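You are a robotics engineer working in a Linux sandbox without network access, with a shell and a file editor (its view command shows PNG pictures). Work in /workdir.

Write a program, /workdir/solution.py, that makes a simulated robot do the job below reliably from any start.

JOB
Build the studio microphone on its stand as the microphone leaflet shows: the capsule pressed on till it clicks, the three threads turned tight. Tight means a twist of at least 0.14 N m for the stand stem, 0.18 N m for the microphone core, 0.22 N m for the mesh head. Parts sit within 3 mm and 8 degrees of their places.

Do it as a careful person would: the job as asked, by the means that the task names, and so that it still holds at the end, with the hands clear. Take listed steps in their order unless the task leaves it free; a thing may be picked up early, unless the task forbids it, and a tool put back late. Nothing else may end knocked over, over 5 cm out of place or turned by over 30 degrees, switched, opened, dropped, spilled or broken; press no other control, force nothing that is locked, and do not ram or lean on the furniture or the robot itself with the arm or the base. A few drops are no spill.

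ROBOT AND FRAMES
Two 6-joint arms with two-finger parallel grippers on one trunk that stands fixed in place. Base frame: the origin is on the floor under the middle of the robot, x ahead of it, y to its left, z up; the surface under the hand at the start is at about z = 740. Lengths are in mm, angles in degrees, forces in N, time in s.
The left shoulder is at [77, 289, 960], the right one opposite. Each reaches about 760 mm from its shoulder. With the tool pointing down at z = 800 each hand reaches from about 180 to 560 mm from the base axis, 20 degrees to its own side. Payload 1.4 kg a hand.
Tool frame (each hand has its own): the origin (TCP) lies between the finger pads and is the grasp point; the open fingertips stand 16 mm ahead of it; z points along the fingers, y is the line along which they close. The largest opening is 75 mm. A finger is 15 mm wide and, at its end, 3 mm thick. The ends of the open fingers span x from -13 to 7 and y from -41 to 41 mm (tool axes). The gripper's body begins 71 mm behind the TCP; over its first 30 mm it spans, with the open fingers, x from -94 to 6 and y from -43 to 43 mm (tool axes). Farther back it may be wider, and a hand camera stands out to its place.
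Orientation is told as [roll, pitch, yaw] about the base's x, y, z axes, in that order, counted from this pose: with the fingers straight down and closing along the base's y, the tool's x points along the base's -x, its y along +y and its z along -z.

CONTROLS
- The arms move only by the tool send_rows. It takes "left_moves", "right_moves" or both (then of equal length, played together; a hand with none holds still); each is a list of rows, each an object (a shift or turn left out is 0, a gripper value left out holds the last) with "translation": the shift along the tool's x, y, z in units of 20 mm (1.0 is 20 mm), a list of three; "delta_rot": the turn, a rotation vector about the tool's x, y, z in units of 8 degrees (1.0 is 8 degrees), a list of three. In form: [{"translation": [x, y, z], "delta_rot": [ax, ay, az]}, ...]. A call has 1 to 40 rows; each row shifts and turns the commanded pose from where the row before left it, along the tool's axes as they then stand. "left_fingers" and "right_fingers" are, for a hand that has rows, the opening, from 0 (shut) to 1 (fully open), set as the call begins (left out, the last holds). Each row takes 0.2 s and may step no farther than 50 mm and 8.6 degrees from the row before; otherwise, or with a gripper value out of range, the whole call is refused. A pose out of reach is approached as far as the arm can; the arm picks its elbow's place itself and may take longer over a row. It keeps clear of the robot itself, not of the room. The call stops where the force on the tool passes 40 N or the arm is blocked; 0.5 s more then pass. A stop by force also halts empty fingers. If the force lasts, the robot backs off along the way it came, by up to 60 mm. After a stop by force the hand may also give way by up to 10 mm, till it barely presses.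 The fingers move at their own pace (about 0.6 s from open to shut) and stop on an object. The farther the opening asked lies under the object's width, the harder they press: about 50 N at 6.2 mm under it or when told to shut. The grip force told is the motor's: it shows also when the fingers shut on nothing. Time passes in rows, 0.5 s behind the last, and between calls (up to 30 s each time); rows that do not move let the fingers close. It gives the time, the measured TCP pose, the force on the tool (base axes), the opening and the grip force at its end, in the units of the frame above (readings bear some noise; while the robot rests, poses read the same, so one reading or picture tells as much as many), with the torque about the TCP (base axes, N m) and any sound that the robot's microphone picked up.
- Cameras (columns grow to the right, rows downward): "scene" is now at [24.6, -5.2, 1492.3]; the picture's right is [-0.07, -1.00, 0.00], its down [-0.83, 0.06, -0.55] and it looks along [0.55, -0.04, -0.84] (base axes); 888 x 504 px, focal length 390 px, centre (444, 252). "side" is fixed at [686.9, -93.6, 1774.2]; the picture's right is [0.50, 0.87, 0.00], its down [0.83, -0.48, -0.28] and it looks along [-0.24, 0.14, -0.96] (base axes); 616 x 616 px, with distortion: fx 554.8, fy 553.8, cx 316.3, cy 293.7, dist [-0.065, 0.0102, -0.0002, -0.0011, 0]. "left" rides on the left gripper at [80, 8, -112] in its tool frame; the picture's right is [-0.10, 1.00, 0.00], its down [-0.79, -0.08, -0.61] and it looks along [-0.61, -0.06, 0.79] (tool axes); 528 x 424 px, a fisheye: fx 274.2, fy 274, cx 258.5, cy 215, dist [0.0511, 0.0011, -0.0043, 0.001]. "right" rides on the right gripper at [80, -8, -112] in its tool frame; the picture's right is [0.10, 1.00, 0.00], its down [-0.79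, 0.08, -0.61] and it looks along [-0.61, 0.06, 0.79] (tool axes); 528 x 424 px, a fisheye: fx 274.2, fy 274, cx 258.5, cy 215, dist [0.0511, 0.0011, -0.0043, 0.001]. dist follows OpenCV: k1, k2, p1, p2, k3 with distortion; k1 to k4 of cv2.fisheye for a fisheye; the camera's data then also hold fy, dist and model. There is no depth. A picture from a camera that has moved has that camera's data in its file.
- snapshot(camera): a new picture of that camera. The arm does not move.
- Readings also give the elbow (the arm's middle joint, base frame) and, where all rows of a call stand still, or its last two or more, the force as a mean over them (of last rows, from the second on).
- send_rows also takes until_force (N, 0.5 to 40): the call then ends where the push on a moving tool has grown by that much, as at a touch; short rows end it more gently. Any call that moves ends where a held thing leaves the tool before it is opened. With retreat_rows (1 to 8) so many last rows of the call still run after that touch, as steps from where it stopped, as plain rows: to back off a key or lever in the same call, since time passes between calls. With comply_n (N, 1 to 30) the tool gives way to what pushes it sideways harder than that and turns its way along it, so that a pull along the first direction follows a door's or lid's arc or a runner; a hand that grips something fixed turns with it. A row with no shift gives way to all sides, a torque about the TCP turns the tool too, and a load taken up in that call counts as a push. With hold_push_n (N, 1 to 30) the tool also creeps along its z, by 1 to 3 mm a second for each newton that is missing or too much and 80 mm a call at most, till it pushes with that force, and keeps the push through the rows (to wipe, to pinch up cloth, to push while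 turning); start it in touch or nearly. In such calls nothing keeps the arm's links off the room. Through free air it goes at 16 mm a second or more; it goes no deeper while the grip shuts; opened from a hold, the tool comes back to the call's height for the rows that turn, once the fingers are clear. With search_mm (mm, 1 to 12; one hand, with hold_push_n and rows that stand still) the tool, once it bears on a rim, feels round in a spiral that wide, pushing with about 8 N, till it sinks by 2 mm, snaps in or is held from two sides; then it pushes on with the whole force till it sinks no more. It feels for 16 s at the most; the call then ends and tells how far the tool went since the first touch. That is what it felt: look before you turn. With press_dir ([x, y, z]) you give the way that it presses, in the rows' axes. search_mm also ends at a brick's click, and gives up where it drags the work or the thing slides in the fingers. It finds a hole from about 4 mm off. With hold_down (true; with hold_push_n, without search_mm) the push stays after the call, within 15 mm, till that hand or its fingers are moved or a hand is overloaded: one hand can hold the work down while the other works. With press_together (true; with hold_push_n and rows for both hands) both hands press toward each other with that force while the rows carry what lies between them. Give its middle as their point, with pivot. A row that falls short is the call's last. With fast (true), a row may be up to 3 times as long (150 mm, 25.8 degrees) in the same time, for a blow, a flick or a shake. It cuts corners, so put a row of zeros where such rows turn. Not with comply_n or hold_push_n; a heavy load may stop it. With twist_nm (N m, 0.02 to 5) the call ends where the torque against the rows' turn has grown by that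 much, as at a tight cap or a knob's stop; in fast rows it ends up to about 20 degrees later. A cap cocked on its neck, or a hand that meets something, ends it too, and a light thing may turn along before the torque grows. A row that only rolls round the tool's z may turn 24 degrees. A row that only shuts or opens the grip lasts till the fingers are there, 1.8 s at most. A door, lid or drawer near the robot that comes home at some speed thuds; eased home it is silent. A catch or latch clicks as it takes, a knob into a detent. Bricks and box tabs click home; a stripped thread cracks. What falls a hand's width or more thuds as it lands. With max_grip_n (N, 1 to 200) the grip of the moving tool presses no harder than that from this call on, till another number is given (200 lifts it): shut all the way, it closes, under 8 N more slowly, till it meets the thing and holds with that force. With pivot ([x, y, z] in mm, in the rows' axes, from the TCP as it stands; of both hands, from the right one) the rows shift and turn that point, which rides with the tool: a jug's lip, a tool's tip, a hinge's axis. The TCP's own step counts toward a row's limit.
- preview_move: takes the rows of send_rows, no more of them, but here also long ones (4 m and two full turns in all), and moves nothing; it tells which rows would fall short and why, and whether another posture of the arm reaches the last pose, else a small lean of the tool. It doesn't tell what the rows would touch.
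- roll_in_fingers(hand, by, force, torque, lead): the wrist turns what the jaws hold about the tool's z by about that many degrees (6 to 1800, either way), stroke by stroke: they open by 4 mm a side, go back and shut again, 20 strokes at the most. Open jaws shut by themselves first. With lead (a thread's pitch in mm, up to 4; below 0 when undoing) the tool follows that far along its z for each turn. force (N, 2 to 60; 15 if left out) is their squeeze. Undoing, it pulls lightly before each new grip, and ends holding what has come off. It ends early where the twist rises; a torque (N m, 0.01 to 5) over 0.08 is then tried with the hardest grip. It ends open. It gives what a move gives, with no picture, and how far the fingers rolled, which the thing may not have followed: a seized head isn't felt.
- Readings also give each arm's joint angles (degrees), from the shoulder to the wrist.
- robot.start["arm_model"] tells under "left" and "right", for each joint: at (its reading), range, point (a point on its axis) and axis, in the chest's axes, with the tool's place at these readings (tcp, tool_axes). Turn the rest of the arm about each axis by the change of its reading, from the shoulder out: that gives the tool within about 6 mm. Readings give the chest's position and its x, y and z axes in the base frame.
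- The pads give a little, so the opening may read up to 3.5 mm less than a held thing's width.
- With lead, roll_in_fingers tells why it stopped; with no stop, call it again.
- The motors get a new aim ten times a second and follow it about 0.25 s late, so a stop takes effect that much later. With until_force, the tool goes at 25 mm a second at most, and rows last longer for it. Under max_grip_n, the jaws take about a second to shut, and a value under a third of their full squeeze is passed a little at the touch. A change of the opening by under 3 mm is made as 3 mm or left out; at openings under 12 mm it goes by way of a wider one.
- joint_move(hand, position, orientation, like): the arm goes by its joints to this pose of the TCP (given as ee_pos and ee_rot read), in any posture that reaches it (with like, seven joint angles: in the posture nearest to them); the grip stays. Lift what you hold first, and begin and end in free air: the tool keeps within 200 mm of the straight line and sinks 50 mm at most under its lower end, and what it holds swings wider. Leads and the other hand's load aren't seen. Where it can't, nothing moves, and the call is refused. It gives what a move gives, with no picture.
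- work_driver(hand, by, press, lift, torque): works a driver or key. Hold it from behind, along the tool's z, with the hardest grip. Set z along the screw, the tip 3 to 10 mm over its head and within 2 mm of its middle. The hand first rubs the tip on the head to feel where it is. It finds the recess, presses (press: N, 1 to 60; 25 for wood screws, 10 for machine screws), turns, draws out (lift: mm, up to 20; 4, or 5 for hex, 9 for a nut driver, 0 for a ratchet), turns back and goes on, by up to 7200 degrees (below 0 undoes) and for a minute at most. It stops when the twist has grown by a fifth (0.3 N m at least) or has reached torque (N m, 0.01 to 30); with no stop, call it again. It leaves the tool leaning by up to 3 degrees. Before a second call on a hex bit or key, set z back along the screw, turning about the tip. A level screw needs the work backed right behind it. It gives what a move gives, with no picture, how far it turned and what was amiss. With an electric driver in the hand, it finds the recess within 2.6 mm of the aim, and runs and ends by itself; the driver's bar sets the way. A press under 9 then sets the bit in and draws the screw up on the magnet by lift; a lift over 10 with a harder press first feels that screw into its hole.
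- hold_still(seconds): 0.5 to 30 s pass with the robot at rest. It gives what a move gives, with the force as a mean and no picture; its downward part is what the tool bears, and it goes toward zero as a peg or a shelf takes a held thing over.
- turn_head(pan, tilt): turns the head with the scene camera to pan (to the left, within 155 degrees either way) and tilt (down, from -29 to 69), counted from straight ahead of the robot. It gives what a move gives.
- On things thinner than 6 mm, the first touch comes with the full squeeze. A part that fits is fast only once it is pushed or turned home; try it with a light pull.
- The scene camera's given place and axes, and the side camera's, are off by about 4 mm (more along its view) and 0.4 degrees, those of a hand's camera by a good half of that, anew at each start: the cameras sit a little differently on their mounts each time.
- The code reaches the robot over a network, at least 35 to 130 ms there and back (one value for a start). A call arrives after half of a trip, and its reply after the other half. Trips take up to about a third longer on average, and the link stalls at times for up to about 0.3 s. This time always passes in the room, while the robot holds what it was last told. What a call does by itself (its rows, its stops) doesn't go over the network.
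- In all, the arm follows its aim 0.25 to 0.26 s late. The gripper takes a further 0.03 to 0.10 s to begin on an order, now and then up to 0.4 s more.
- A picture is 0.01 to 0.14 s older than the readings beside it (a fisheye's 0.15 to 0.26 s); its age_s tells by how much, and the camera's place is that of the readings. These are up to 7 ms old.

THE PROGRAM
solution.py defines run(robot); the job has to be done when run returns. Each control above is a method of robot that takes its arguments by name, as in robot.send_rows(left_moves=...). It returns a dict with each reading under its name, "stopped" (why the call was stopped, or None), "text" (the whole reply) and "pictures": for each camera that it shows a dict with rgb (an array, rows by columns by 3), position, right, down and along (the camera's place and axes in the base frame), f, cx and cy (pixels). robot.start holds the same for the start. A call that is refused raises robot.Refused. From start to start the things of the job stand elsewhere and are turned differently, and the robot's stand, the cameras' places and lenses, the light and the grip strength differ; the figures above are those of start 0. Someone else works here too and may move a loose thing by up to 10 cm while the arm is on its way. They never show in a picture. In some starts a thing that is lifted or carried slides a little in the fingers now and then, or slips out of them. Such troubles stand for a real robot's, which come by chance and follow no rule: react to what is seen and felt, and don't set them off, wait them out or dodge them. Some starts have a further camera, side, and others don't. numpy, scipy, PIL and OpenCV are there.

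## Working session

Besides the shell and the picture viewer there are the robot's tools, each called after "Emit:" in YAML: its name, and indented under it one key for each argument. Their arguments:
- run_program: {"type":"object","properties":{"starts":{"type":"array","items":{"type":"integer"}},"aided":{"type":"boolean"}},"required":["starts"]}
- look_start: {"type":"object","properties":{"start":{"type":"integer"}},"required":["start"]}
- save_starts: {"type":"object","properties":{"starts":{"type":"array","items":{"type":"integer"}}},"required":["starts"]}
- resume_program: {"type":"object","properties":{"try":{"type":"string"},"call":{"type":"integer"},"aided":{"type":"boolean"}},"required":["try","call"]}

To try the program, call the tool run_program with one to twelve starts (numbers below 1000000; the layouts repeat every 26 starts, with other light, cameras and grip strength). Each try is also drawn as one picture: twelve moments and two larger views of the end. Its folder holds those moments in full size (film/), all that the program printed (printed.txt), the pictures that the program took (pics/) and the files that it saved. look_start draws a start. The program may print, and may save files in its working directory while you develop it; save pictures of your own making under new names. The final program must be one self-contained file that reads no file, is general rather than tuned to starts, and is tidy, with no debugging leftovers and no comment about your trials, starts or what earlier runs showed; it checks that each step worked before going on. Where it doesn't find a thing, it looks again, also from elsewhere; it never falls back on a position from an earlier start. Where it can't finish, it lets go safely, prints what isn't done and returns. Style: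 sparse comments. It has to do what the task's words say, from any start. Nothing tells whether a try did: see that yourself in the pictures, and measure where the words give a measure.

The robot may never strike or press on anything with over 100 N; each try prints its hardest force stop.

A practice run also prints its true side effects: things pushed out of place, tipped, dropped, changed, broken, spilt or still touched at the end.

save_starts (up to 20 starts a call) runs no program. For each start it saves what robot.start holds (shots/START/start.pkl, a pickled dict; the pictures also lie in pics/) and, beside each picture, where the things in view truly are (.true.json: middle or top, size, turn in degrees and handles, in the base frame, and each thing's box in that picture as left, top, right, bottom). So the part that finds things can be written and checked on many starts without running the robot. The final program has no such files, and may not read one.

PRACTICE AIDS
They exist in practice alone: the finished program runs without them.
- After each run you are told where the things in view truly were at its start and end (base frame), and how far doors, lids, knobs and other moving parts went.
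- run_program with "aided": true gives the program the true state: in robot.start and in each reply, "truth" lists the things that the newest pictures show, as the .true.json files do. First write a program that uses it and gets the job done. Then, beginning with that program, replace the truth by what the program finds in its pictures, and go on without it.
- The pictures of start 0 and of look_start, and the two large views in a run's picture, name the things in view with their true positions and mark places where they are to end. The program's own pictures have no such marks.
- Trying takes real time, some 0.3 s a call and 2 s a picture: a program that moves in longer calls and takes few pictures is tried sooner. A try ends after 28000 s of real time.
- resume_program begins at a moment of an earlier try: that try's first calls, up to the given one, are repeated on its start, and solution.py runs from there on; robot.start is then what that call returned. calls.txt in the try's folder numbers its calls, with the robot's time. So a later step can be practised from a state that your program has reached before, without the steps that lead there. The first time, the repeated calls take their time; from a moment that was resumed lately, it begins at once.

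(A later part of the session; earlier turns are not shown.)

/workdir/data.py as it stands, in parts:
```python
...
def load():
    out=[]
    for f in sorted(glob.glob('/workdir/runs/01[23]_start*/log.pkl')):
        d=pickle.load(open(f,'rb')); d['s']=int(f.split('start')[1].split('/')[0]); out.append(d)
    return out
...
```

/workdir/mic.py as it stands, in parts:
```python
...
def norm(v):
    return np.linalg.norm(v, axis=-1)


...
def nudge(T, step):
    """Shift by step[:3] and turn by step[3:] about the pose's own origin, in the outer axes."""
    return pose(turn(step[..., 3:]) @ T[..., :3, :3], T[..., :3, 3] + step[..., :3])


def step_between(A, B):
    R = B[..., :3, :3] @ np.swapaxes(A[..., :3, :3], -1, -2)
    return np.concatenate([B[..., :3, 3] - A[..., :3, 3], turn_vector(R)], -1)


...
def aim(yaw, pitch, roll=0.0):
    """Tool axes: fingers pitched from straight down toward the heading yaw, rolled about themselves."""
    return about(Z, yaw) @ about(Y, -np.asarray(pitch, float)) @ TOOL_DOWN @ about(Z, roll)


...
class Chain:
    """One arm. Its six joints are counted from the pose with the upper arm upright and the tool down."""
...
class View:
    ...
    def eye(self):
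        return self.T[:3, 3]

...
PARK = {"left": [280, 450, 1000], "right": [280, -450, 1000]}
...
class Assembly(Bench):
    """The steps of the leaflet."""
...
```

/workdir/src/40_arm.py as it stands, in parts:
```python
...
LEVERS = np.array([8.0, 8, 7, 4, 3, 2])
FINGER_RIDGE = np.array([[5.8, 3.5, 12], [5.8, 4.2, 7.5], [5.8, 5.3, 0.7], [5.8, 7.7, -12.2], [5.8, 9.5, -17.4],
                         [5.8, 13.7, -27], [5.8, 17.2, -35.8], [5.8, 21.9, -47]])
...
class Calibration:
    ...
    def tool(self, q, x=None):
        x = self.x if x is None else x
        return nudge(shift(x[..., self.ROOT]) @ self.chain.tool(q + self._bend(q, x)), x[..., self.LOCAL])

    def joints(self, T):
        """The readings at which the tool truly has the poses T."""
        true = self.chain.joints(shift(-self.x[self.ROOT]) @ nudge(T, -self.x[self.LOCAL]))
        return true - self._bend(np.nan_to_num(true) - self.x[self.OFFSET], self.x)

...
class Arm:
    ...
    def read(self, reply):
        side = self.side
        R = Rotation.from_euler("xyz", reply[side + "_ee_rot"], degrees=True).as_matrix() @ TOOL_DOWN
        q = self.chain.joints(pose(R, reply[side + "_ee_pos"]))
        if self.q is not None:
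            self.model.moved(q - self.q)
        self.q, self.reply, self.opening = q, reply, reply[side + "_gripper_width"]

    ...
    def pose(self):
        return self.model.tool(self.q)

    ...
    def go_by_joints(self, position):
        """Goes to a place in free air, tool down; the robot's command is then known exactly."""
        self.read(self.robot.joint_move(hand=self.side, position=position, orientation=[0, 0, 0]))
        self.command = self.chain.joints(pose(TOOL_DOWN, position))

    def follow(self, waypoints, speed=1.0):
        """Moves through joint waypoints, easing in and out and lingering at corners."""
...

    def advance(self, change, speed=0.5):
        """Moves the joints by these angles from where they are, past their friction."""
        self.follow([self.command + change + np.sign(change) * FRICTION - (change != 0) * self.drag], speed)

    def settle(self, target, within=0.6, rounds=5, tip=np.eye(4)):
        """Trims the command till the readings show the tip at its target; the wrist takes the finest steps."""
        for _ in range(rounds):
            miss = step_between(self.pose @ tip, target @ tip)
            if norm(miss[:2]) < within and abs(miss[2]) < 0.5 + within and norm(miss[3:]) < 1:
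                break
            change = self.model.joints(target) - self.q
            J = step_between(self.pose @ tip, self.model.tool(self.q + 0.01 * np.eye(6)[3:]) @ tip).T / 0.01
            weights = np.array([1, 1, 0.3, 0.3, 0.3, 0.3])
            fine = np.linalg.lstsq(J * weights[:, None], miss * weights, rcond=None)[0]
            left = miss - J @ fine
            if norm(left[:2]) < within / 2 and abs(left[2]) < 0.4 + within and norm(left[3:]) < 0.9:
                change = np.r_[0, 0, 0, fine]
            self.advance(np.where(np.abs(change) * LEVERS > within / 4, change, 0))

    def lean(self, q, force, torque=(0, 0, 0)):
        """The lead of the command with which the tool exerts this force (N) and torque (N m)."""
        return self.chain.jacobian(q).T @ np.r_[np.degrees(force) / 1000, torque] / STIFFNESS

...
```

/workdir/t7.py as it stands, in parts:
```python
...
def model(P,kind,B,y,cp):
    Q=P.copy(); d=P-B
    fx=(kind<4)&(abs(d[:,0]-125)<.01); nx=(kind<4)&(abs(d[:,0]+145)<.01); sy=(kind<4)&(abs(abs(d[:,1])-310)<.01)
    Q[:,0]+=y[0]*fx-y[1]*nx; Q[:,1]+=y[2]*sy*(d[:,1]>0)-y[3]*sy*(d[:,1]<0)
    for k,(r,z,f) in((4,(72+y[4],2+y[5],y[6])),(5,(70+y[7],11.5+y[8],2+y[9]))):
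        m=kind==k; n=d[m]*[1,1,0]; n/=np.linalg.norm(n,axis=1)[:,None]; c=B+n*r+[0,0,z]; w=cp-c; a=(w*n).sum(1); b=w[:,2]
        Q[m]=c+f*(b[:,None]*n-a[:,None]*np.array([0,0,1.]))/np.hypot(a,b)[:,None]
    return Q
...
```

```bash
cd /workdir; cat devrun.py devsol.py build.py; cat dev.py; cat ov.py
```

```text
from dev import *
import mic, traceback, os
class Spy:
    def __init__(s,robot):
        s.r=robot; s.start=robot.start; s.Refused=robot.Refused; s.tr=truth(robot.start); s.calls=0; s.t=0; s.pic=None; s.npic=0; s.seen={}
    def __getattr__(s,k):
        f=getattr(s.r,k)
        def call(**kw):
            r=f(**kw); s.calls+=1; s.t=r.get('time',s.t); t=truth(r)
            for n,x in t.items():
                if n in s.tr and n in NAMES.values() and norm(np.array(x['centre'])-s.tr[n]['centre'])>12 and not any(NAMES[p]==n for p in TOUCHED): log('   MOVED',n,s.tr[n]['centre'],x['centre'])
                s.seen[n]=s.calls
            s.tr.update(t)
            if k=='snapshot': s.pic=r['pictures'][kw['camera']]
            if r.get('heard') or r.get('stopped'): log('   !!',r.get('heard'),r.get('stopped'))
            return r
        return call
R=None; TOUCHED=set(); T0=time.time(); DUMP=[]; J=None
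def log(*a):
    with open('log.txt','a') as f: print('%4d %4.0f'%(R.calls,R.t),*a,file=f)
def tshow(p,rel=True):
    t=R.tr.get(NAMES[p.name]); b=R.tr.get(NAMES['stand base'])
    if not t or not b: return ''
    c=np.array(t['centre'],float)
    if rel: c=c-[*b['centre'][:2],752]-p.seat[:3,3]-[0,0,p.height/2]
    return 'TRUE%s %s y%.0f t%.0f'%('' if R.seen.get(NAMES[p.name],0)>=R.calls-2 else '(old)',c,t['yaw'],t['tilt'])
def bshow(p,T):
    S=J.layout.seat(p); return '%s tilt %s'%(p.middle(T)-p.middle(S),np.degrees(T[:2,2]))
def wrap(cls,name,before=None,after=None):
    f=getattr(cls,name)
    def g(*a,**k):
        if before: before(*a,**k)
        r=f(*a,**k)
        if after: after(r,*a,**k)
        return r
    setattr(cls,name,g)
def off():
    b=R.tr.get(NAMES['stand base']); return J.layout.base.pose[:3,3]-[*b['centre'][:2],752] if b else 0
def perr_(p):
    t=R.tr.get(NAMES[p.name])
    if p.pose is None: return 'None'
    if not t: return '%s ax %s'%(p.middle(),p.pose[:3,2])
    d,e=terr(p,p.pose,t,off()); return 'err %s %.0fdeg'%(d,e)
wrap(Layout,'survey',after=lambda r,L,v:log('survey',*['%s:%s'%(p.name.split()[-1],perr_(p)) for p in L.loose() if p.pose is None or (R.tr and norm(terr(p,p.pose,R.tr[NAMES[p.name]],off())[0])>8)]))
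wrap(Layout,'seek',after=lambda r,L,p,s:log('seek',p.name,perr_(p)))
wrap(Layout,'confirm',after=lambda r,L,p,v:log('confirm',p.name,r,perr_(p),tshow(p,False)))
wrap(mic,'plan_move',after=lambda m,p,*a:log('plan',p.name,m.arm.side,'lean %.0f w %.0f'%(m.grip.lean,m.grip.width),m.grip.H[:3,3],'cost %.1f spin %.0f'%(m.grip.cost,m.spin),None if m.target is None else (m.target[:3,3],m.target[:3,2])))
wrap(Arm,'take',before=lambda a,p,g:TOUCHED.add(p.name),after=lambda r,a,p,g:log('took',p.name,'w %.1f'%a.opening,'lean %.1f'%a.grip.lean,a.grip.H[:3,3],'F',a.reply[a.side+'_gripper_force']))
def _look(v,b,a): v.raw=R.pic; v.T0=v.T.copy(); v.side=a.side
wrap(Bench,'look',after=_look)
wrap(mic,'anchor',after=lambda r,v,*a:setattr(v,'anch',r))
def _free(f,views,p,T,side,solids,spread,far):
    log('  fit',p.name,'prior',bshow(p,T),'->',bshow(p,f.pose),'e %.2f c %.2f'%(f.edges,f.colour),'anch',*[getattr(v,'anch',None) for v in views],tshow(p))
    if SAVE:
        DUMP.append(dict(call=R.calls,name=p.name,T=T,side=side,spread=spread,found=f.pose,held=p.held,truth=dict(R.tr),base=J.layout.base.pose,board=J.layout.board,stack={q.name:q.pose for q in J.layout.stack()},
            views=[dict(raw={k:x for k,x in v.raw.items()},T0=v.T0,T=v.T,covered=np.packbits(v.covered>0),white=v.white,side=v.side) for v in views]))
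wrap(mic,'fit_free',after=_free)
wrap(Assembly,'lower',before=lambda j,a,*k:log(' lower from',bshow(a.part,a.held_pose)),after=lambda r,j,a,*k:log(' lowered',bshow(a.part,a.held_pose),'effort',a.effort()))
wrap(Assembly,'stroke',after=lambda r,j,a,w:log('  stroke',a.side,5*r[0],r[1],'M %.2f w %.1f'%(-a.effort()[5],a.opening)))
wrap(Assembly,'reach',before=lambda j,a,p,g,T:log(' reach',a.side,p.name,'lean %.0f'%g.lean,g.H[:3,3],g.width))
wrap(Assembly,'withdraw',before=lambda j:log('withdraw',traceback.format_exc(limit=-3).replace('\n',' | ')[-420:] if sys.exc_info()[0] else ''))
def _fit(r,j,p,f): log('DONE',p.name,tshow(p),'real %.0f'%(time.time()-T0))
wrap(Assembly,'fit',after=_fit)
def _init(r,j,robot):
    global J; J=j
wrap(Assembly,'__init__',after=_init)
def _gbj(a,p):
    l=a.command-a.q
    if np.abs(l).max()>1: log('   LEAD at park',a.side,l)
wrap(Arm,'go_by_joints',before=_gbj)
SAVE=True
def run(robot,upto=None):
    global R; R=Spy(robot)
    try: mic.run(R)
    except Exception: log(traceback.format_exc()); print(traceback.format_exc()[-200:])
    finally:
        if SAVE: pickle.dump(DUMP,open('dump.pkl','wb'))
        print('calls',R.calls,'sim %.0f real %.0f'%(R.t,time.time()-T0))
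import sys
sys.path.insert(0,'/workdir')
from devrun import run
import glob,sys
s=''.join(open(f).read() for f in sorted(glob.glob('/workdir/src/*.py')))
open('/workdir/mic.py','w').write(s)
if len(sys.argv)>1: open('/workdir/solution.py','w').write(s)
import sys,pickle,time
sys.path.insert(0,'/workdir')
from mic import *
np.set_printoptions(precision=1,suppress=True,linewidth=200)
def truth(r):
    t=r.get('truth') or []
    if isinstance(t,dict): t=t['things']
    return {x['name']:x for x in t}
NAMES={'stand base':'microphone stand base','stand stem':'stand stem','rubber damper':'rubber damper','microphone core':'microphone core','sleeve':'microphone sleeve','trim ring':'trim ring','capsule':'microphone capsule','mesh head':'mesh head','pop shield':'pop shield'}
def truth_pose(part,t,sign=1,board=None):
    ax=about(Z,t['yaw']+90*sign)@about(Y,t['tilt'])@Z
    if board is not None and 5<t['tilt']<55:
        d=np.array(t['centre'][:2])-board[:2,3]; k=(BOARD_HALF-np.abs(d)).argmin()
        ax=np.sin(np.radians(t['tilt']))*np.eye(3)[k]*np.sign(d[k])+np.cos(np.radians(t['tilt']))*Z
    return part.around(np.array(t['centre'],float),ax)
def terr(part,T,t,off=0):
    """middle error, axis error (sign of heading unknown for lying parts)"""
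    d=part.middle(T)-np.array(t['centre'])-off; a=T[:3,2]
    if t['tilt']<55: e=abs(angle_between(a*(np.sign(a[2]) if part.either_way else 1),Z)-t['tilt'])
    else:
        C=[about(Z,t['yaw']+90*s)@about(Y,t['tilt'])@Z for s in(1,-1)]
        e=min(angle_between(a*sg,c) for c in C for sg in((1,-1) if part.either_way else (1,)))
    return d,e
import json,glob,pickle,numpy as np,cv2
for s in range(26):
    th={}
    for f in glob.glob(f'shots/{s}/pics/*.true.json'):
        for t in json.load(open(f))['things']:
            th[t['name']]=t
    st=pickle.load(open(f'shots/{s}/start.pkl','rb'))
    print('==',s,list(st['pictures']),st['left_ee_pos'],st['right_ee_pos'],st['chest position'],st['head pan, tilt'])
    for n in ['microphone work board','microphone stand base','stand stem','rubber damper','microphone core','microphone capsule','microphone sleeve','trim ring','mesh head','pop shield']:
        t=th.pop(n,None)
        if t: print('  %-22s'%n,[int(x) for x in t['centre']],[int(x) for x in t['size']],t['yaw'],t['tilt'])
        else: print('  ',n,'--')
    print('   other:',list(th))
```

```bash
cd /workdir; cut -c1-220 runs/034_start6/log.txt | grep -v stroke | head -120; grep stroke runs/034_start6/log.txt | awk '{print $2,$5,$6,$8,$10}' | tr '\n' '|'
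```

```text
   5    4 survey stem:None
  17   33 seek stand stem err [-1.2 -0.8  0. ] 0deg
  19   42 confirm stand stem True err [-1.8 -0.5  0.4] 1deg TRUE [434. 253. 764.] y-90 t90
  19   42 plan stand stem left lean 100 w 24 [27.6  0.   6.3] cost 0.0 spin 270 (array([302. , 243.3, 764. ]), array([ 0.7, -0.7,  0. ]))
  22   53 confirm stand stem True err [-2.1  0.1  0.4] 1deg TRUE [434. 253. 764.] y-90 t90
  29   67 took stand stem w 22.4 lean 99.7 [27.1  0.   5.9] F 27.1
  43   87 confirm stand stem True err [-1.8 -0.6  0. ] 0deg TRUE [326. 221. 764.] y-135 t90
  43   87 plan stand stem left lean 60 w 24 [27.1  0.  25.3] cost 0.0 spin 270 None
  45   91 confirm stand stem True err [-2.  -0.3  0.5] 1deg TRUE [326. 221. 764.] y-135 t90
  49   99 took stand stem w 22.8 lean 60.0 [27.3  0.  24.9] F 27.7
  55  111   fit stand stem prior [-0.4  4.4 22.7] tilt [ 0.7 -2. ] -> [-0.9  4.7 23.8] tilt [ 0.6 -2.1] e 0.91 c 0.62 anch [ 0.8  1.1 -0.6] [ 0.4 -0.   0.4] TRUE [-1.  5. 24.] y155 t3
  63  120   fit stand stem prior [ 0.2  0.  13.4] tilt [-0. -0.] -> [ 0.2  0.1 13.6] tilt [ 0.6 -0.6] e 0.85 c 0.27 anch [ 1.3  1.6 -0.6] [ 0.2 -0.   0.2] TRUE [ 0.  0. 13.] y155 t1
  70  127   fit stand stem prior [-1.8 -1.8 15.8] tilt [-0. -0.] -> [-1.8 -1.8 15.6] tilt [-0.7  0.6] e 0.85 c 0.44 anch [0.9 1.1 0. ] [ 0.2 -0.   0.2] TRUE [-2. -2. 15.] y155 t0
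  75  134  lower from [-3.2 -1.7 14.6] tilt [ 0.1 -0.2]
  81  142  lowered [-1.4 -0.3  5.3] tilt [0.1 0.2] effort [ 2.9 -1.6 -2.8 -0.   0.  -0.1]
  83  142   fit stand stem prior [0.2 0.1 5.3] tilt [0.  0.2] -> [0.3 0.2 5.2] tilt [-1.   0.9] e 0.84 c 0.03 anch [ 0.9  1.  -0.2] [-0.2  0.  -0.2] TRUE [0. 0. 5.] y154 t0
  86  149  reach left stand stem lean 10 [ 8.9  0.  38. ] 24.0
 206  342   fit stand stem prior [0. 0. 0.] tilt [0. 0.] -> [1.  0.3 0.3] tilt [ 0.5 -0.3] e 0.62 c -0.47 anch [ 1.  -0.2  0.2] [0.1 0.2 0.4] TRUE [0. 0. 0.] y154 t0
 206  342 DONE stand stem TRUE [0. 0. 0.] y154 t0 real 388
 211  354 survey
 213  361 confirm rubber damper True err [-2.5 -0.2  0.3] 0deg TRUE [497. 350. 752.] y-63 t28
 213  361 plan rubber damper left lean 30 w 34 [ 5.   0.  12.5] cost 0.6 spin 270 None
 216  368 confirm rubber damper True err [-2.9  0.1  0.7] 2deg TRUE [497. 350. 752.] y-63 t28
 223  381 took rubber damper w 32.0 lean 30.0 [ 5.8  0.  12.9] F 11.5
 228  392   fit rubber damper prior [ 0.3  1.6 32.9] tilt [ 0.8 -0.2] -> [ 0.5  1.5 33. ] tilt [ 1.4 -0.2] e 1.30 c -0.74 anch [ 0.2 -0.2  0.3] [ 0.1 -0.1  0. ] TRUE [-1.  3. 32.] y166 t3
 234  399   fit rubber damper prior [ 0.9 -0.2 24. ] tilt [-0.3 -0.1] -> [ 0.9 -0.2 24. ] tilt [ 0.2 -0. ] e 1.31 c -0.80 anch [ 0.4 -0.1  0.5] [0.1 0.1 0.2] TRUE [ 0.  1. 23.] y166 t2
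 234  399  lower from [ 0.9 -0.2 24. ] tilt [ 0.2 -0. ]
 244  413  lowered [ 0.6 -0.9  1.1] tilt [-0.1  0.3] effort [ 0.2 -0.5 -2.   0.  -0.1  0.1]
 246  413   fit rubber damper prior [ 0.5 -0.4  1.8] tilt [-0.3  0.1] -> [ 0.7 -0.5  1.6] tilt [-0.2  0.4] e 1.29 c -0.79 anch [ 0.6 -0.1  1.3] [ 0.1 -0.1  0. ] TRUE [0. 0. 1.] y166 t2
 252  422   fit rubber damper prior [0. 0. 0.] tilt [0. 0.] -> [-0.3 -0.3  0.9] tilt [0.3 0.8] e 1.04 c -0.48 anch [ 0.3 -0.6  0.8] [0.1 0.1 0.4] TRUE [-1.  0.  0.] y166 t0
 252  422 DONE rubber damper TRUE [-1.  0.  0.] y166 t0 real 481
 257  433 survey
 259  443 confirm microphone core True err [-1.1  1.4  0.6] 17deg TRUE [541. 205. 771.] y80 t95
 259  443 plan microphone core left lean 100 w 35 [43.4  0.   3.5] cost 0.0 spin 270 (array([429. , 177.6, 773.8]), array([0.7, 0.7, 0. ]))
 261  450 confirm microphone core True err [-1.4  1.2  0.6] 18deg TRUE [541. 205. 771.] y80 t95
 268  463 took microphone core w 35.2 lean 100.7 [47.   0.   4.8] F 27.5
 283  483 confirm microphone core True err [-1.2  0.4  0.6] 12deg TRUE [463. 209. 772.] y122 t93
 283  483 plan microphone core left lean 60 w 35 [40.9  0.  33.3] cost 0.0 spin 260 None
 285  487 confirm microphone core True err [-1.3  1.1  0.5] 12deg TRUE [463. 209. 772.] y122 t93
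 292  500 took microphone core w 35.2 lean 59.4 [40.   0.  33.5] F 25.8
 297  511   fit microphone core prior [-3.8  4.2 17.3] tilt [ 1.9 -1. ] -> [-3.3  3.6 17.5] tilt [ 1.7 -1.2] e 0.80 c 0.14 anch [ 0.   0.2 -0.4] [ 0.5 -0.4  0.2] TRUE [-3.  4. 17.] y135 t3
 305  520   fit microphone core prior [-0.6 -0.1 11.3] tilt [-0.  -0.4] -> [-0.1 -0.5 11.3] tilt [ 0.2 -0.7] e 0.73 c 0.25 anch [ 0.5  0.6 -0.2] [ 0.2 -0.3 -0.2] TRUE [ 0.  0. 11.] y135 t1
 310  528  lower from [-0.6 -0.5 14.1] tilt [ 0.2 -0.2]
 316  538  lowered [-0.9 -0.   4.2] tilt [-0.  0.] effort [ 2.1 -1.6 -2.8 -0.  -0.  -0. ]
 318  538   fit microphone core prior [-0.5  0.3  4.7] tilt [-0.3 -0.2] -> [-0.6  0.3  4.6] tilt [-0.5 -0.1] e 0.71 c 0.22 anch [ 0.5  0.7 -0.4] [ 0.1 -0.2 -0.2] TRUE [0. 0. 4.] y135 t0
 321  544  reach left microphone core lean 10 [11.6  0.  53.8] 35.0
 440  738   fit microphone core prior [0. 0. 0.] tilt [0. 0.] -> [0.5 0.2 0.3] tilt [-1.4 -0.5] e 0.69 c 0.23 anch [ 0.5 -0.2  0. ] [0.1 0.4 0.3] TRUE [0. 0. 0.] y121 t0
 440  738 DONE microphone core TRUE [0. 0. 0.] y121 t0 real 856
 445  749 survey
 447  756 confirm sleeve True err [-1.8 -0.4 -0. ] 0deg TRUE [363. 290. 776.] y0 t0
 447  756 plan sleeve left lean 20 w 44 [12.5  0.  31. ] cost 0.0 spin 0 None
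 450  761 confirm sleeve True err [-2.2  0.5 -0. ] 0deg TRUE [363. 290. 776.] y0 t0
 455  771 took sleeve w 43.2 lean 19.5 [11.7  0.  30.8] F 16.1
 460  782   fit sleeve prior [-2.1  0.4 90.7] tilt [0.6 0.1] -> [-1.5 -0.2 90.3] tilt [ 1.5 -0.2] e 0.95 c 0.21 anch [ 0.1 -0.6  0.4] [ 0.1 -0.1  0. ] TRUE [-3.  -1.  89.5] y-39 t0
 468  792   fit sleeve prior [-0.1  0.1 67.5] tilt [ 0.1 -0.3] -> [-0.6  0.4 68. ] tilt [-0.6 -0.9] e 0.86 c 0.47 anch [-0.2 -0.9  0.4] [0.  0.  0.2] TRUE [-1.   0.  66.5] y-39 t1
 473  799  lower from [ 1.8 -0.6 66.3] tilt [0.1 0.2]
 500  833  lowered [-0.3  0.3  0.2] tilt [ 0.  -0.1] effort [-0.3 -0.  -2.4 -0.  -0.  -0. ]
 502  833   fit sleeve prior [-0.8  0.   0.6] tilt [-0.3 -0.2] -> [-0.3  0.1  0. ] tilt [ 0.2 -0.3] e 1.20 c 0.90 anch [-1.  -1.3  0.4] [ 0.2 -0.1  0.4] TRUE [-1.   0.  -0.5] y-38 t1
 508  843   fit sleeve prior [0. 0. 0.] tilt [0. 0.] -> [ 0.1 -0.3 -0.5] tilt [ 0.5 -1.2] e 1.09 c 1.15 anch [0.8 0.4 0.5] [-0.  -0.2 -0.2] TRUE [-1.   0.  -0.5] y-38 t0
 508  843 DONE sleeve TRUE [-1.   0.  -0.5] y-38 t0 real 993
 513  856 survey
 515  863 confirm trim ring True err [3.5 2.2 0.5] 0deg TRUE [ 444. -242.  756.] y157 t0
 515  863 plan trim ring right lean 40 w 46 [ 8.3  0.  17.5] cost 1.9 spin 190 None
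 518  869 confirm trim ring True err [3.6 1.5 0.5] 0deg TRUE [ 444. -242.  756.] y157 t0
 526  883 took trim ring w 44.8 lean 40.4 [ 8.5  0.  17.8] F 16.3
 532  895   fit trim ring prior [ 2.6 -4.8 46.4] tilt [-0.2  0. ] -> [ 4.  -3.4 46.3] tilt [0.7 0.2] e 0.96 c 0.59 anch [0.1 0.4 0.5] [0.2 0.  0.2] TRUE [ 4. -4. 45.] y-172 t0
 540  904   fit trim ring prior [ 0.  -1.1 20.6] tilt [-0.1 -0.2] -> [ 0.3 -0.8 20.4] tilt [-0.8 -0.5] e 0.88 c 0.19 anch [ 0.2 -0.   0.4] [0.4 0.1 0.2] TRUE [ 0. -1. 20.] y-172 t1
 542  908  lower from [-0.5 -1.  20.5] tilt [-0.5 -0.5]
 550  919  lowered [ 0.4  0.1 -0.2] tilt [-0.1 -0.1] effort [ 0.3  0.2 -1.3  0.  -0.   0. ]
 552  919   fit trim ring prior [0.1 0.  0.2] tilt [-0.2 -0.2] -> [0.  0.  0.3] tilt [0.8 0.4] e 1.11 c 0.08 anch [ 0.3 -0.3  0.2] [ 0.3 -0.   0.4] TRUE [0. 0. 0.] y-172 t0
 558  928   fit trim ring prior [0. 0. 0.] tilt [0. 0.] -> [ 0.4  0.3 -0.2] tilt [1.1 0.5] e 1.02 c 0.28 anch [-0.  -0.3 -0.4] [0.3 0.2 0. ] TRUE [0. 0. 0.] y-172 t0
 558  928 DONE trim ring TRUE [0. 0. 0.] y-172 t0 real 1089
 563  941 survey
 565  951 confirm capsule True err [ 2.   1.5 -0.2] 0deg TRUE [ 515. -136.  762.] y-27 t0
 565  951 plan capsule left lean 50 w 25 [10.1  0.  18.6] cost 0.2 spin 330 None
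 570  971 confirm capsule True err [ 4.1  0.2 -0.2] 0deg TRUE [ 515. -136.  762.] y-27 t0
 576  982 took capsule w 24.0 lean 50.5 [10.7 -0.  18.3] F 27.2
 582  994   fit capsule prior [-2.3 -0.9 24.1] tilt [ 0.7 -0.4] -> [-2.1 -1.3 26.9] tilt [ 1.8 -1.6] e 1.08 c -0.50 anch [-0.4 -0.4  0. ] [-0.1 -0.1 -0.4] TRUE [-2.  -1.  26.1] y-36 t1
 586  998   fit capsule prior [-0.2 -0.1 11.6] tilt [-0.2 -0.1] -> [-0.8  0.1 11.7] tilt [-0.2 -0.3] e 1.09 c -0.67 anch [-0.   0.  -0.2] [-0.2  0.1 -0.4] TRUE [-1.   0.  11.2] y-36 t2
 589 1004  lower from [-0.1 -0.7 13.3] tilt [0.2 0.1]
 595 1013  lowered [-0.5  0.5  1.7] tilt [-0.1  0.1] effort [ 0.8 -0.4 -3.1  0.   0.  -0. ]
 597 1013   fit capsule prior [-0.3  0.3  2.9] tilt [-0.3  0.1] -> [-0.2 -0.4  2.7] tilt [-0.5 -0. ] e 0.83 c -0.71 anch [-0.2 -0.1 -0.2] [-0.2  0.1 -0.4] TRUE [ 0.  -1.   2.2] y-36 t2
 600 1020  reach left capsule lean 10 [ 4.1  0.  22.6] 25.0
 612 1049    !! snap None
 618 1058   fit capsule prior [0. 0. 0.] tilt [0. 0.] -> [-0.  -0.1  0.9] tilt [-1.5 -0.4] e 0.97 c 0.20 anch [-0.3 -0.5  0. ] [ 0.3 -0.3 -0.2] TRUE [0.  0.  0.2] y-40 t0
 618 1058 DONE capsule TRUE [0.  0.  0.2] y-40 t0 real 1219
 623 1069 survey
 625 1076 confirm mesh head True err [ 1.2  1.5 -0.2] 1deg TRUE [549.   7. 775.] y-93 t0
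 625 1076 plan mesh head right lean 30 w 45 [14.   0.  28.1] cost 0.0 spin 40 None
 630 1093 confirm mesh head True err [ 1.5  1.5 -0.2] 1deg TRUE [549.   7. 775.] y-93 t0
 638 1108 took mesh head w 43.2 lean 30.1 [15.8 -0.  27.1] F 21.1
 644 1119   fit mesh head prior [ 1.4 -0.5 41.6] tilt [0.3 0.3] -> [ 2.  -0.1 43.6] tilt [1.1 1.9] e 0.99 c 0.17 anch [-0.  0.  0.] [-0.3 -0.2 -0.2] TRUE [ 2.   0.  43.5] y-83 t1
 652 1128   fit mesh head prior [-0.1  1.2 12.6] tilt [-0.1  0. ] -> [-0.   0.7 12.7] tilt [0.2 0.3] e 0.85 c 0.04 anch [ 0.2 -0.1  0. ] [-0.4 -0.2 -0.4] TRUE [ 0.   1.  12.5] y-83 t1
 657 1136  lower from [ 0.1  0.5 11. ] tilt [-0.1 -0.2]
 659 1139  lowered [ 0.3 -0.4  5.4] tilt [0.1 0.3] effort [-0.4 -0.   0.2  0.   0.  -0. ]
 661 1139   fit mesh head prior [ 0.  -0.2  5.4] tilt [0.1 0.3] -> [ 0.3 -0.4  5. ] tilt [0.8 1.4] e 0.86 c 0.13 anch [-0.  0.  0.] [-0.4 -0.2 -0.4] TRUE [ 0.  -1.   5.5] y-83 t0
 664 1146  reach left mesh head lean 10 [ 7.5  0.  30.1] 45.0
 781 1336    !! None stopped in row 3 (left hand): the held thing left the tool; the commanded pose is now the measured one
 781 1336 withdraw m.lean(q, -3 * Z) for q in way[last + 1:at + 1]]) |     ~~~~~~~^^^^^^^^^^^^^^^^^^^^^^^^^^^^^^^^^^^^^^^^^^^^^^^^^^^^^^^^^ |   File "/workdir/mic.py", line 1243, in run |     raise Trouble("the %s hand w
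 782 1337    !! None stopped in row 1 (left hand): the held thing left the tool; the commanded pose is now the measured one
 784 1341  reach left mesh head lean 10 [ 7.5  0.  30.1] 45.0
 807 1386   fit mesh head prior [0. 0. 0.] tilt [0. 0.] -> [ 0.2 -0.4  1. ] tilt [0.1 1.7] e 0.81 c 0.81 anch [ 1.  -0.8 -0.1] [-0.1 -0.  -0.2] TRUE [0.  0.  0.5] y-99 t0
 807 1386 DONE mesh head TRUE [0.  0.  0.5] y-99 t0 real 1541
 812 1398 survey
 814 1403 confirm pop shield True err [ 4.5  2.2 -0.9] 0deg TRUE [ 493. -210.  852.] y-90 t2
 814 1403 plan pop shield right lean 70 w 12 [93.2  0.  45.2] cost 0.0 spin 0 None
 817 1412 confirm pop shield True err [ 3.5  0.4 -0.9] 1deg TRUE [ 493. -210.  852.] y-90 t2
 824 1424 took pop shield w 13.2 lean 70.0 [93.2 -0.  44.6] F 28.1
 830 1440   fit pop shield prior [ 1.1 -0.7 34.2] tilt [-0.   0.3] -> [-0.4 -1.7 38.9] tilt [ 3.9 -0.7] e 0.92 c 0.52 anch [-0.1 -0.8 -0.2] [ 0.2 -0.2  0.4] TRUE [ 0.  -1.  36.9] y-91 t4
 836 1447   fit pop shield prior [-0.2 -0.4 18.6] tilt [-0.   0.2] -> [ 0.9  0.7 18. ] tilt [0.3 0.4] e 0.86 c 0.59 anch [ 0.1 -1.   0.2] [ 0.8 -0.3  0.5] TRUE [ 1.   1.  16.9] y-91 t1
 842 1454   fit pop shield prior [-1.4  0.5 20.2] tilt [0.2 0.2] -> [-0.8  1.7 20.4] tilt [0.  1.1] e 0.87 c 0.47 anch [ 0.2 -1.   0.4] [ 1.2 -0.1  0.2] TRUE [ 0.   1.  18.9] y-90 t1
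 849 1462   fit pop shield prior [-0.8  1.8 19.1] tilt [0.5 0.5] -> [-2.1  1.6 18.5] tilt [0.3 0.7] e 0.88 c 0.56 anch [-0.  -0.8 -0.2] [-1. -0.  0.] TRUE [-1.   2.  17.9] y-90 t1
 854 1470  lower from [-1.   3.8 22.2] tilt [-0.4  0. ]
 864 1485  lowered [ 0.2 -0.   1.1] tilt [-0.4 -0.2] effort [ 1.4  0.4 -4.9 -0.   0.  -0.1]
 866 1485   fit pop shield prior [-0.1  0.5  1.9] tilt [-0.4 -0.4] -> [-1.5  0.2 -1.2] tilt [-0.8 -0.3] e 1.03 c 0.50 anch [ 0.  -0.2  0. ] [-1.   0.2 -0.4] TRUE [0.  0.  0.9] y-90 t1
 872 1494   fit pop shield prior [0. 0. 0.] tilt [0. 0.] -> [-0.8  0.8 -1. ] tilt [-0.2 -0.2] e 0.96 c 0.52 anch [-0.  -0.  -0.2] [ 0.6 -0.1  0.2] TRUE [0.  1.  0.9] y-91 t0
 872 1494 DONE pop shield TRUE [0.  1.  0.9] y-91 t0 real 1645
 872 1494 withdraw 
192 220 False 0.12 22.4|224 220 False 0.10 22.4|255 220 False 0.05 22.8|286 220 False 0.09 22.4|318 210 True 0.43 22.4|333 15 True 0.45 22.8|587 220 False 0.05 35.2|619 220 False 0.07 35.2|650 220 False 0.08 35.2|681 220 False 0.02 35.2|713 215 True 0.43 35.2|728 15 True 0.51 35.2|1187 220 False 0.07 43.6|1219 220 False 0.04 43.2|1250 220 False -0.01 44.0|1282 220 False 0.01 44.0|1315 220 True 0.43 43.2|1363 15 True 0.50 43.2|1374 15 True 0.47 43.2|
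```

```bash
cd /workdir; ls runs/034_start6 runs/036_start3; cat solution.py
```

```text
runs/034_start6:
calls.txt
dump.pkl
film
film.png
log.txt
pics
printed.txt
solution.py

runs/036_start3:
calls.txt
film
film.png
fr.pkl
pics
printed.txt
solution.py
import sys
sys.path.insert(0,'/workdir')
from dev import *
def run(robot):
    b=Assembly(robot); a=b.arms[0]; L=[]
    for h in b.arms: h.go_by_joints(PARK[h.side])
    rng=np.random.default_rng(int(abs(robot.start['left_ee_pos'][1])*10))
    for pos,pitch in (([480,100,960],40),([560,130,900],60)):
        q=a.chain.joints(pose(aim(-25,pitch),pos)); a.follow([q]); 
        def go(rows,tag):
            c0,q0,t0=a.command.copy(),a.q.copy(),a.reply['time']; a.run(rows); L.append((tag,c0,np.array(rows),q0,a.q.copy(),a.reply['time']-t0)); pickle.dump(L,open('fr.pkl','wb'))
        for i in range(3): go([a.command],'still')
        way=np.ones(6)
        for i in range(36):
            if i%12==0: way=-way
            go([a.command+way*np.array([.08,.16,.12,.1,.1,.1])]*2,'creep')
        for i in range(3): go([a.command],'still')
        for i in range(24):
            go([q+rng.normal(size=6)*[.4,.8,.6,.5,.5,.5]]*3,'step')
        for i in range(12):
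            c=q+rng.normal(size=6)*.3; amp=np.linspace(1,0,13)*(-1)**np.arange(13)*(-1)**i
            go(list(c+np.outer(amp,[.5,1.2,.8,.5,.5,.5]))+[c],'dither')
    pickle.dump(L,open('fr.pkl','wb'))
```

```bash
cd /workdir; cat > t40.py <<'E'
from dev import *
np.set_printoptions(precision=2)
st=pickle.load(open('shots/3/start.pkl','rb')); ch=Chain(st,'left')
L=pickle.load(open('runs/036_start3/fr.pkl','rb'))
for k,(tag,c0,rows,q0,q1,dt) in enumerate(L):
    if tag in('step','dither') and k<80:
        print(tag,'dc',rows[-1]-c0,'lead',rows[-1]-q1,'cart lead',step_between(ch.tool(q1),ch.tool(rows[-1])),'dt %.1f'%dt)
E
python3 t40.py
```

```text
step dc [1.4  2.48 1.96 1.46 0.78 0.6 ] lead [ 0.18 -0.02 -0.06  0.12  0.13  0.07] cart lead [0.6  1.69 0.29 0.07 0.01 0.32] dt 1.2
step dc [-0.12 -0.04 -0.52 -1.3  -0.28  0.03] lead [ 0.11 -0.15 -0.15 -0.24  0.07 -0.01] cart lead [ 1.86  0.32  2.6  -0.17 -0.5   0.14] dt 1.3
step dc [-0.59 -1.25 -0.67  1.36  1.52  0.65] lead [-0.16 -0.66 -0.13  0.1   0.32  0.09] cart lead [-0.09 -0.44  5.77 -0.14 -0.7   0.12] dt 1.2
step dc [-0.05  1.67  1.08  0.35 -1.36  0.16] lead [-0.04 -0.08  0.28 -0.07 -0.13  0.11] cart lead [-1.24 -0.28 -0.96 -0.1   0.19 -0.03] dt 1.3
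step dc [ 1.13  0.07 -0.23 -0.92  0.71  0.67] lead [ 0.21 -0.07  0.16 -0.44  0.33 -0.01] cart lead [ 1.98  2.02  0.43  0.09 -0.43  0.41] dt 1.2
step dc [-0.88 -0.7   0.2  -0.19  1.   -1.13] lead [-0.12 -0.68  0.31 -0.19  0.12 -0.4 ] cart lead [-0.7   0.01  3.69  0.07 -0.64 -0.35] dt 1.2
step dc [ 0.42 -1.48 -1.02  0.96 -1.84  0.66] lead [ 0.07 -0.67 -0.19  0.38 -0.31  0.08] cart lead [-0.79 -0.03  5.61 -0.46 -0.31 -0.07] dt 1.3
step dc [-1.08  0.46  0.93 -0.38  0.82 -0.15] lead [-0.17 -0.07  0.3   0.01  0.19 -0.1 ] cart lead [-1.54 -0.05 -1.47  0.3   0.13 -0.12] dt 1.2
step dc [ 0.31  1.73  0.07 -0.76 -0.52 -0.51] lead [-0.01  0.08  0.4  -0.19 -0.17 -0.2 ] cart lead [-1.19  0.11 -2.8   0.13  0.27 -0.27] dt 1.3
step dc [ 0.48 -1.35 -1.01  0.73 -0.33 -0.21] lead [ 0.27 -0.94  0.21 -0.11 -0.33 -0.33] cart lead [ 0.12  1.55  6.17 -0.4  -0.74 -0.2 ] dt 1.2
step dc [ 0.6   0.26 -0.02 -0.78  0.16  0.16] lead [ 0.22 -0.51  0.12 -0.38 -0.09 -0.06] cart lead [ 1.45  1.11  4.05 -0.35 -0.69  0.12] dt 1.3
step dc [-1.47 -0.05  0.82  0.13  0.4   0.86] lead [-0.11 -0.53  0.58 -0.13  0.01  0.31] cart lead [-2.36 -0.11  0.65 -0.21  0.02  0.13] dt 1.3
step dc [ 0.91  1.    0.66  0.03 -0.29 -0.08] lead [ 0.25  0.02  0.62 -0.12 -0.17  0.11] cart lead [-1.53  2.33 -3.86  0.05  0.56  0.23] dt 1.2
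step dc [ 0.   -0.35 -1.03  0.69 -0.03  0.64] lead [ 0.1  -0.24 -0.26  0.24 -0.07  0.16] cart lead [ 0.46  0.31  3.03 -0.25 -0.17  0.18] dt 1.3
step dc [ 0.1  -2.12  1.01 -0.23  0.61 -0.73] lead [ 0.12 -0.83  0.74 -0.11  0.32 -0.18] cart lead [-1.7   3.1   1.86  0.24 -0.34  0.19] dt 1.2
step dc [-0.22  2.82 -1.02  0.48  0.13 -0.63] lead [ 0.03  0.19  0.07 -0.01  0.21 -0.32] cart lead [ 0.18  1.14 -1.95  0.44  0.08 -0.08] dt 1.3
step dc [-0.32 -1.97  0.23  0.09 -0.64  0.16] lead [ 0.04 -0.8   0.18  0.02 -0.29 -0.09] cart lead [-1.03 -0.04  4.95 -0.4  -0.46 -0.22] dt 1.2
step dc [ 0.35 -0.11 -0.16 -1.23  1.13  0.24] lead [ 0.13 -0.62  0.01 -0.28  0.2  -0.11] cart lead [ 1.62  1.2   5.4  -0.18 -0.9   0.19] dt 1.2
step dc [ 0.27  1.    0.89  0.56 -0.66  0.97] lead [ 0.39  0.31  0.32  0.12 -0.38  0.09] cart lead [-0.85  2.62 -4.73  0.01  0.83  0.22] dt 1.3
step dc [ 0.06  0.11 -0.52  0.61 -0.41 -1.31] lead [ 0.26  0.2  -0.1   0.16 -0.27 -0.39] cart lead [ 0.53  1.52 -1.22  0.14  0.22 -0.21] dt 1.3
step dc [-1.01 -1.18 -0.22 -0.35 -0.23  0.05] lead [-0.01 -0.7  -0.05 -0.14 -0.34 -0.13] cart lead [ 0.19 -1.18  6.05 -0.55 -0.72 -0.33] dt 1.2
step dc [ 0.74 -0.15 -0.33  0.14  1.   -0.12] lead [ 0.32 -0.42 -0.19 -0.02 -0.04 -0.24] cart lead [ 1.93  2.06  4.57 -0.16 -0.63  0.12] dt 1.3
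step dc [ 0.11  1.25  1.74 -0.81 -0.31  0.08] lead [ 0.21  0.31  0.22 -0.19 -0.16 -0.07] cart lead [ 0.24  1.29 -3.44  0.08  0.35  0.05] dt 1.2
step dc [-0.67  0.38 -1.18  0.65  0.48  0.1 ] lead [-0.09  0.05 -0.47  0.31 -0.06  0.04] cart lead [ 0.46 -1.27  1.95 -0.11 -0.07 -0.1 ] dt 1.3
dither dc [ 0.42 -0.72 -0.14 -0.07 -1.42 -0.47] lead [ 0.14 -0.11 -0.11  0.29  0.   -0.2 ] cart lead [ 0.05  1.44  0.98  0.14  0.   -0.01] dt 3.4
dither dc [ 0.06  0.08 -0.53 -0.05  0.63  0.53] lead [ 0.13 -0.17  0.16 -0.04 -0.07 -0.14] cart lead [-0.14  1.09  0.33  0.01 -0.05 -0.03] dt 3.5
dither dc [ 0.51 -0.57  0.61  0.31  0.21  0.28] lead [ 0.2  -0.04 -0.12  0.17 -0.25 -0.21] cart lead [ 0.35  0.96  0.76 -0.05  0.03 -0.13] dt 3.4
dither dc [-0.33  0.52 -0.05 -0.18  0.2  -0.66] lead [ 0.15 -0.25  0.11  0.14 -0.27 -0.17] cart lead [-0.65  0.94  0.94 -0.08  0.04 -0.16] dt 3.5
dither dc [-0.71  0.4   0.15  0.27 -0.21  0.11] lead [ 0.17 -0.28  0.15 -0.25 -0.19 -0.09] cart lead [ 0.64  0.65  1.72 -0.25 -0.3  -0.02] dt 3.4
dither dc [ 0.57 -0.48  0.5  -0.36 -0.14  0.13] lead [ 0.09 -0.27  0.    0.05 -0.09 -0.16] cart lead [ 0.12  0.61  1.98 -0.07 -0.21 -0.09] dt 3.5
dither dc [-0.61 -0.16 -0.94  0.06  0.56  0.1 ] lead [ 0.11 -0.09  0.05  0.08 -0.06 -0.08] cart lead [-0.12  0.93  0.24  0.02  0.03  0.01] dt 3.4
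dither dc [ 0.2   0.32  0.29 -0.08 -1.11 -0.51] lead [ 0.1  -0.22  0.09  0.01 -0.11 -0.05] cart lead [-0.14  0.66  1.09 -0.1  -0.08 -0.01] dt 3.5
dither dc [ 0.74 -0.56 -0.88 -0.    0.75  0.6 ] lead [ 0.12 -0.13  0.01  0.25 -0.21 -0.18] cart lead [-0.68  0.89  0.4   0.02  0.14 -0.16] dt 3.5
dither dc [-0.22  0.98  0.82 -0.01 -0.42  0.15] lead [ 0.17 -0.33  0.01  0.14 -0.15 -0.1 ] cart lead [-0.06  1.13  2.22 -0.12 -0.14 -0.01] dt 3.4
dither dc [ 0.19 -0.1  -0.5  -0.28  0.14  0.37] lead [ 0.18 -0.18 -0.09  0.21 -0.1  -0.05] cart lead [ 0.16  1.23  1.51 -0.06 -0.03  0.08] dt 3.5
dither dc [-0.21  0.21 -0.04  0.3   0.24 -0.66] lead [ 0.16 -0.17  0.18 -0.   -0.23 -0.1 ] cart lead [-0.41  0.96  0.18 -0.1   0.05 -0.07] dt 3.4
```

```bash
cd /workdir; cp -r src old/src_034; python3 - <<'E'
import re
p='src/40_arm.py'; s=open(p).read()
a=s.index('    def settle(self'); b=s.index('    def lean(self')
s=s[:a]+'''    def settle(self, target, within=0.6, rounds=3, tip=np.eye(4)):
        """Trims the command till the readings show the tip at its target. A dying shake undoes the joints' friction."""
        lead = self.command - self.q - self.drag
        for count in range(1, rounds + 1):
            miss = step_between(self.pose @ tip, target @ tip)
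            if norm(miss[:2]) < within and abs(miss[2]) < 0.8 + within and norm(miss[3:]) < 1:
                break
            self.run(self.model.joints(target) + lead + SHAKE)
            self.drag = np.zeros(6)
            lead += (self.command - self.q - lead) / count

'''+s[b:]
a=s.index('    def advance(self'); b=s.index('    def settle(self')
s=s[:a]+s[b:]
s=s.replace('''FINGER_RIDGE =''','''SHAKE = np.outer(np.r_[0, 10:-1:-1] / 10 * (-1) ** np.arange(12), [0.45, 1.0, -0.7, 0.5, -0.45, 0.45])
FINGER_RIDGE =''',1)
open(p,'w').write(s)
E
python3 build.py; cat > solution.py <<'E'
import sys
sys.path.insert(0,'/workdir')
from dev import *
import mic
def run(robot):
    b=Assembly(robot); a=b.arms[0]; L=[]
    for h in b.arms: h.go_by_joints(PARK[h.side])
    rng=np.random.default_rng(int(abs(robot.start['left_ee_pos'][1])*10))
    V=[[0.45, 1.0, -0.7, 0.5, -0.45, 0.45],[0.35, .75, -0.5, 0.35, -0.35, 0.35],[0.5,1.2,-.8,-.5,-.5,.5]]
    for pos,pitch in (([480,100,960],40),([560,130,900],60)):
        T=pose(aim(-25,pitch),pos); q=a.chain.joints(T); a.follow([q])
        for i in range(18):
            k=i%3; sh=np.outer(np.r_[0, 10:-1:-1] / 10 * (-1) ** np.arange(12),V[k])
            a.follow([a.chain.joints(nudge(T,rng.normal(size=6)*[4,4,5,1,1,1]))],.4)
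            c=a.chain.joints(nudge(T,rng.normal(size=6)*[1,1,1,.3,.3,.3]))
            a.run(c+sh); L.append((pitch,k,step_between(a.chain.tool(a.q),a.chain.tool(c))))
    pickle.dump(L,open('fr.pkl','wb'))
E
```

```text
(no output)
```

Emit:
run_program:
  starts: [3,7]
  aided: true

```text
start 3: the program ran to its end; ended at 176 s after 76 calls; force stops 0; side effects: none; picture: runs/037_start3/film.png
truly, at the start (base frame, mm): rubber damper middle [518.0, 292.0, 757.0], turned 176.0 degrees; microphone sleeve middle [408.0, 30.0, 776.0], turned -56.0 degrees; trim ring middle [411.0, -249.0, 756.0], turned 107.0 degrees; pop shield middle [592.0, -210.0, 852.0], turned -90.0 degrees; stand stem middle [499.0, 363.0, 752.0], turned 108.0 degrees; microphone core middle [421.0, 284.0, 772.0], turned -14.0 degrees; microphone capsule middle [439.0, -88.0, 762.0], turned -124.0 degrees; mesh head middle [704.0, -128.0, 762.0], turned 93.0 degrees; microphone stand base middle [530.0, 30.0, 768.0], turned -90.0 degrees; microphone work board middle [520.0, 30.0, 754.0], turned -90.0 degrees; folded orange t-shirt middle [513.0, -410.0, 771.0], turned -89.0 degrees; folded orange t-shirt middle [523.0, -406.0, 750.0], turned -91.0 degrees
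truly, at the end (base frame, mm): rubber damper middle [518.0, 292.0, 757.0], turned 176.0 degrees; microphone sleeve middle [408.0, 30.0, 776.0], turned -56.0 degrees; trim ring middle [411.0, -249.0, 756.0], turned 107.0 degrees; pop shield middle [592.0, -210.0, 852.0], turned -90.0 degrees; stand stem middle [499.0, 363.0, 752.0], turned 108.0 degrees; microphone core middle [421.0, 284.0, 772.0], turned -14.0 degrees; microphone capsule middle [439.0, -88.0, 762.0], turned -124.0 degrees; mesh head middle [704.0, -128.0, 762.0], turned 93.0 degrees; microphone stand base middle [530.0, 30.0, 768.0], turned -90.0 degrees; microphone work board middle [520.0, 30.0, 754.0], turned -90.0 degrees; folded orange t-shirt middle [513.0, -410.0, 771.0], turned -89.0 degrees; folded orange t-shirt middle [523.0, -406.0, 750.0], turned -91.0 degrees; earplug case middle [530.0, -695.0, 749.0], turned -2.0 degrees; microphone leaflet middle [980.0, 178.0, 873.0], turned -90.0 degrees

start 7: the program ran to its end; ended at 170 s after 76 calls; force stops 0; side effects: none; picture: runs/037_start7/film.png
truly, at the start (base frame, mm): rubber damper middle [423.0, 175.0, 757.0], turned 180.0 degrees; microphone sleeve middle [485.0, 122.0, 776.0], turned -148.0 degrees; trim ring middle [538.0, -298.0, 756.0], turned -80.0 degrees; pop shield middle [492.0, -260.0, 852.0], turned -90.0 degrees; stand stem middle [387.0, 327.0, 752.0], turned -137.0 degrees; microphone core middle [317.0, 87.0, 772.0], turned -46.0 degrees; microphone capsule middle [533.0, -144.0, 762.0], turned 151.0 degrees; mesh head middle [549.0, -35.0, 775.0], turned -69.0 degrees; folded orange t-shirt middle [413.0, -460.0, 771.0], turned -89.0 degrees; microphone stand base middle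 [430.0, -20.0, 768.0], turned -90.0 degrees; microphone work board middle [420.0, -20.0, 754.0], turned -90.0 degrees; folded orange t-shirt middle [423.0, -456.0, 750.0], turned -91.0 degrees; earplug case middle [430.0, -745.0, 749.0], turned -2.0 degrees
truly, at the end (base frame, mm): rubber damper middle [423.0, 175.0, 757.0], turned 180.0 degrees; microphone sleeve middle [485.0, 122.0, 776.0], turned -148.0 degrees; trim ring middle [538.0, -298.0, 756.0], turned -80.0 degrees; pop shield middle [492.0, -260.0, 852.0], turned -90.0 degrees; stand stem middle [387.0, 327.0, 752.0], turned -137.0 degrees; microphone core middle [317.0, 87.0, 772.0], turned -46.0 degrees; microphone capsule middle [533.0, -144.0, 762.0], turned 151.0 degrees; mesh head middle [549.0, -35.0, 775.0], turned -69.0 degrees; microphone stand base middle [430.0, -20.0, 768.0], turned -90.0 degrees; microphone work board middle [420.0, -20.0, 754.0], turned -90.0 degrees; folded orange t-shirt middle [413.0, -460.0, 771.0], turned -89.0 degrees; folded orange t-shirt middle [423.0, -456.0, 750.0], turned -91.0 degrees; microphone leaflet middle [884.0, 128.0, 873.0], turned -90.0 degrees; earplug case middle [430.0, -745.0, 749.0], turned -2.0 degrees; orange t-shirt middle [665.0, -506.0, 778.0], its own corners (two of the hem, then the upper outer ends) [[653.0, -525.0, 745.0], [662.0, -473.0, 746.0], [636.0, -417.0, 745.0], [726.0, -555.0, 745.0]], the middle of its top edge [658.0, -480.0, 813.0], 18% lying open
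```

```bash
cd /workdir; python3 - <<'E'
import pickle,numpy as np
np.set_printoptions(precision=2,suppress=True)
for s in (3,7):
    L=pickle.load(open(f'runs/037_start{s}/fr.pkl','rb'))
    for p in (40,60):
        for k in range(3):
            a=np.array([l[2] for l in L if l[0]==p and l[1]==k]); print(s,p,k,a.mean(0),a.std(0,ddof=1))
E
```

```text
3 40 0 [ 0.05  0.31  0.36 -0.13 -0.04  0.03] [0.47 0.39 0.41 0.1  0.12 0.09]
3 40 1 [-0.04  0.4   0.55 -0.11 -0.05 -0.02] [0.23 0.51 0.32 0.08 0.07 0.06]
3 40 2 [-0.12  0.35  0.7  -0.05 -0.16  0.05] [0.36 0.5  0.27 0.06 0.09 0.1 ]
3 60 0 [ 0.27  0.45  0.47 -0.17 -0.17  0.  ] [0.54 0.27 0.57 0.1  0.07 0.07]
3 60 1 [ 0.15  0.21  0.58 -0.16 -0.13  0.  ] [0.43 0.66 1.06 0.12 0.15 0.09]
3 60 2 [ 0.51  0.44  0.76 -0.12 -0.18  0.01] [0.59 0.24 0.56 0.07 0.14 0.07]
7 40 0 [ 0.05 -0.07  0.76 -0.11 -0.06  0.02] [0.33 0.5  0.52 0.12 0.08 0.09]
7 40 1 [ 0.39  0.13  0.61 -0.1  -0.06  0.01] [0.43 0.52 0.53 0.09 0.11 0.08]
7 40 2 [ 0.13 -0.04  0.99 -0.04 -0.06  0.  ] [0.41 0.76 0.59 0.05 0.11 0.03]
7 60 0 [ 0.93  0.41  0.6  -0.05 -0.07 -0.01] [0.51 0.31 0.66 0.16 0.11 0.06]
7 60 1 [ 0.9   0.11  0.94 -0.07 -0.06 -0.02] [0.4  0.31 1.13 0.12 0.08 0.08]
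7 60 2 [ 1.18  0.33  1.24 -0.07 -0.06 -0.01] [0.32 0.2  0.71 0.08 0.16 0.07]
```

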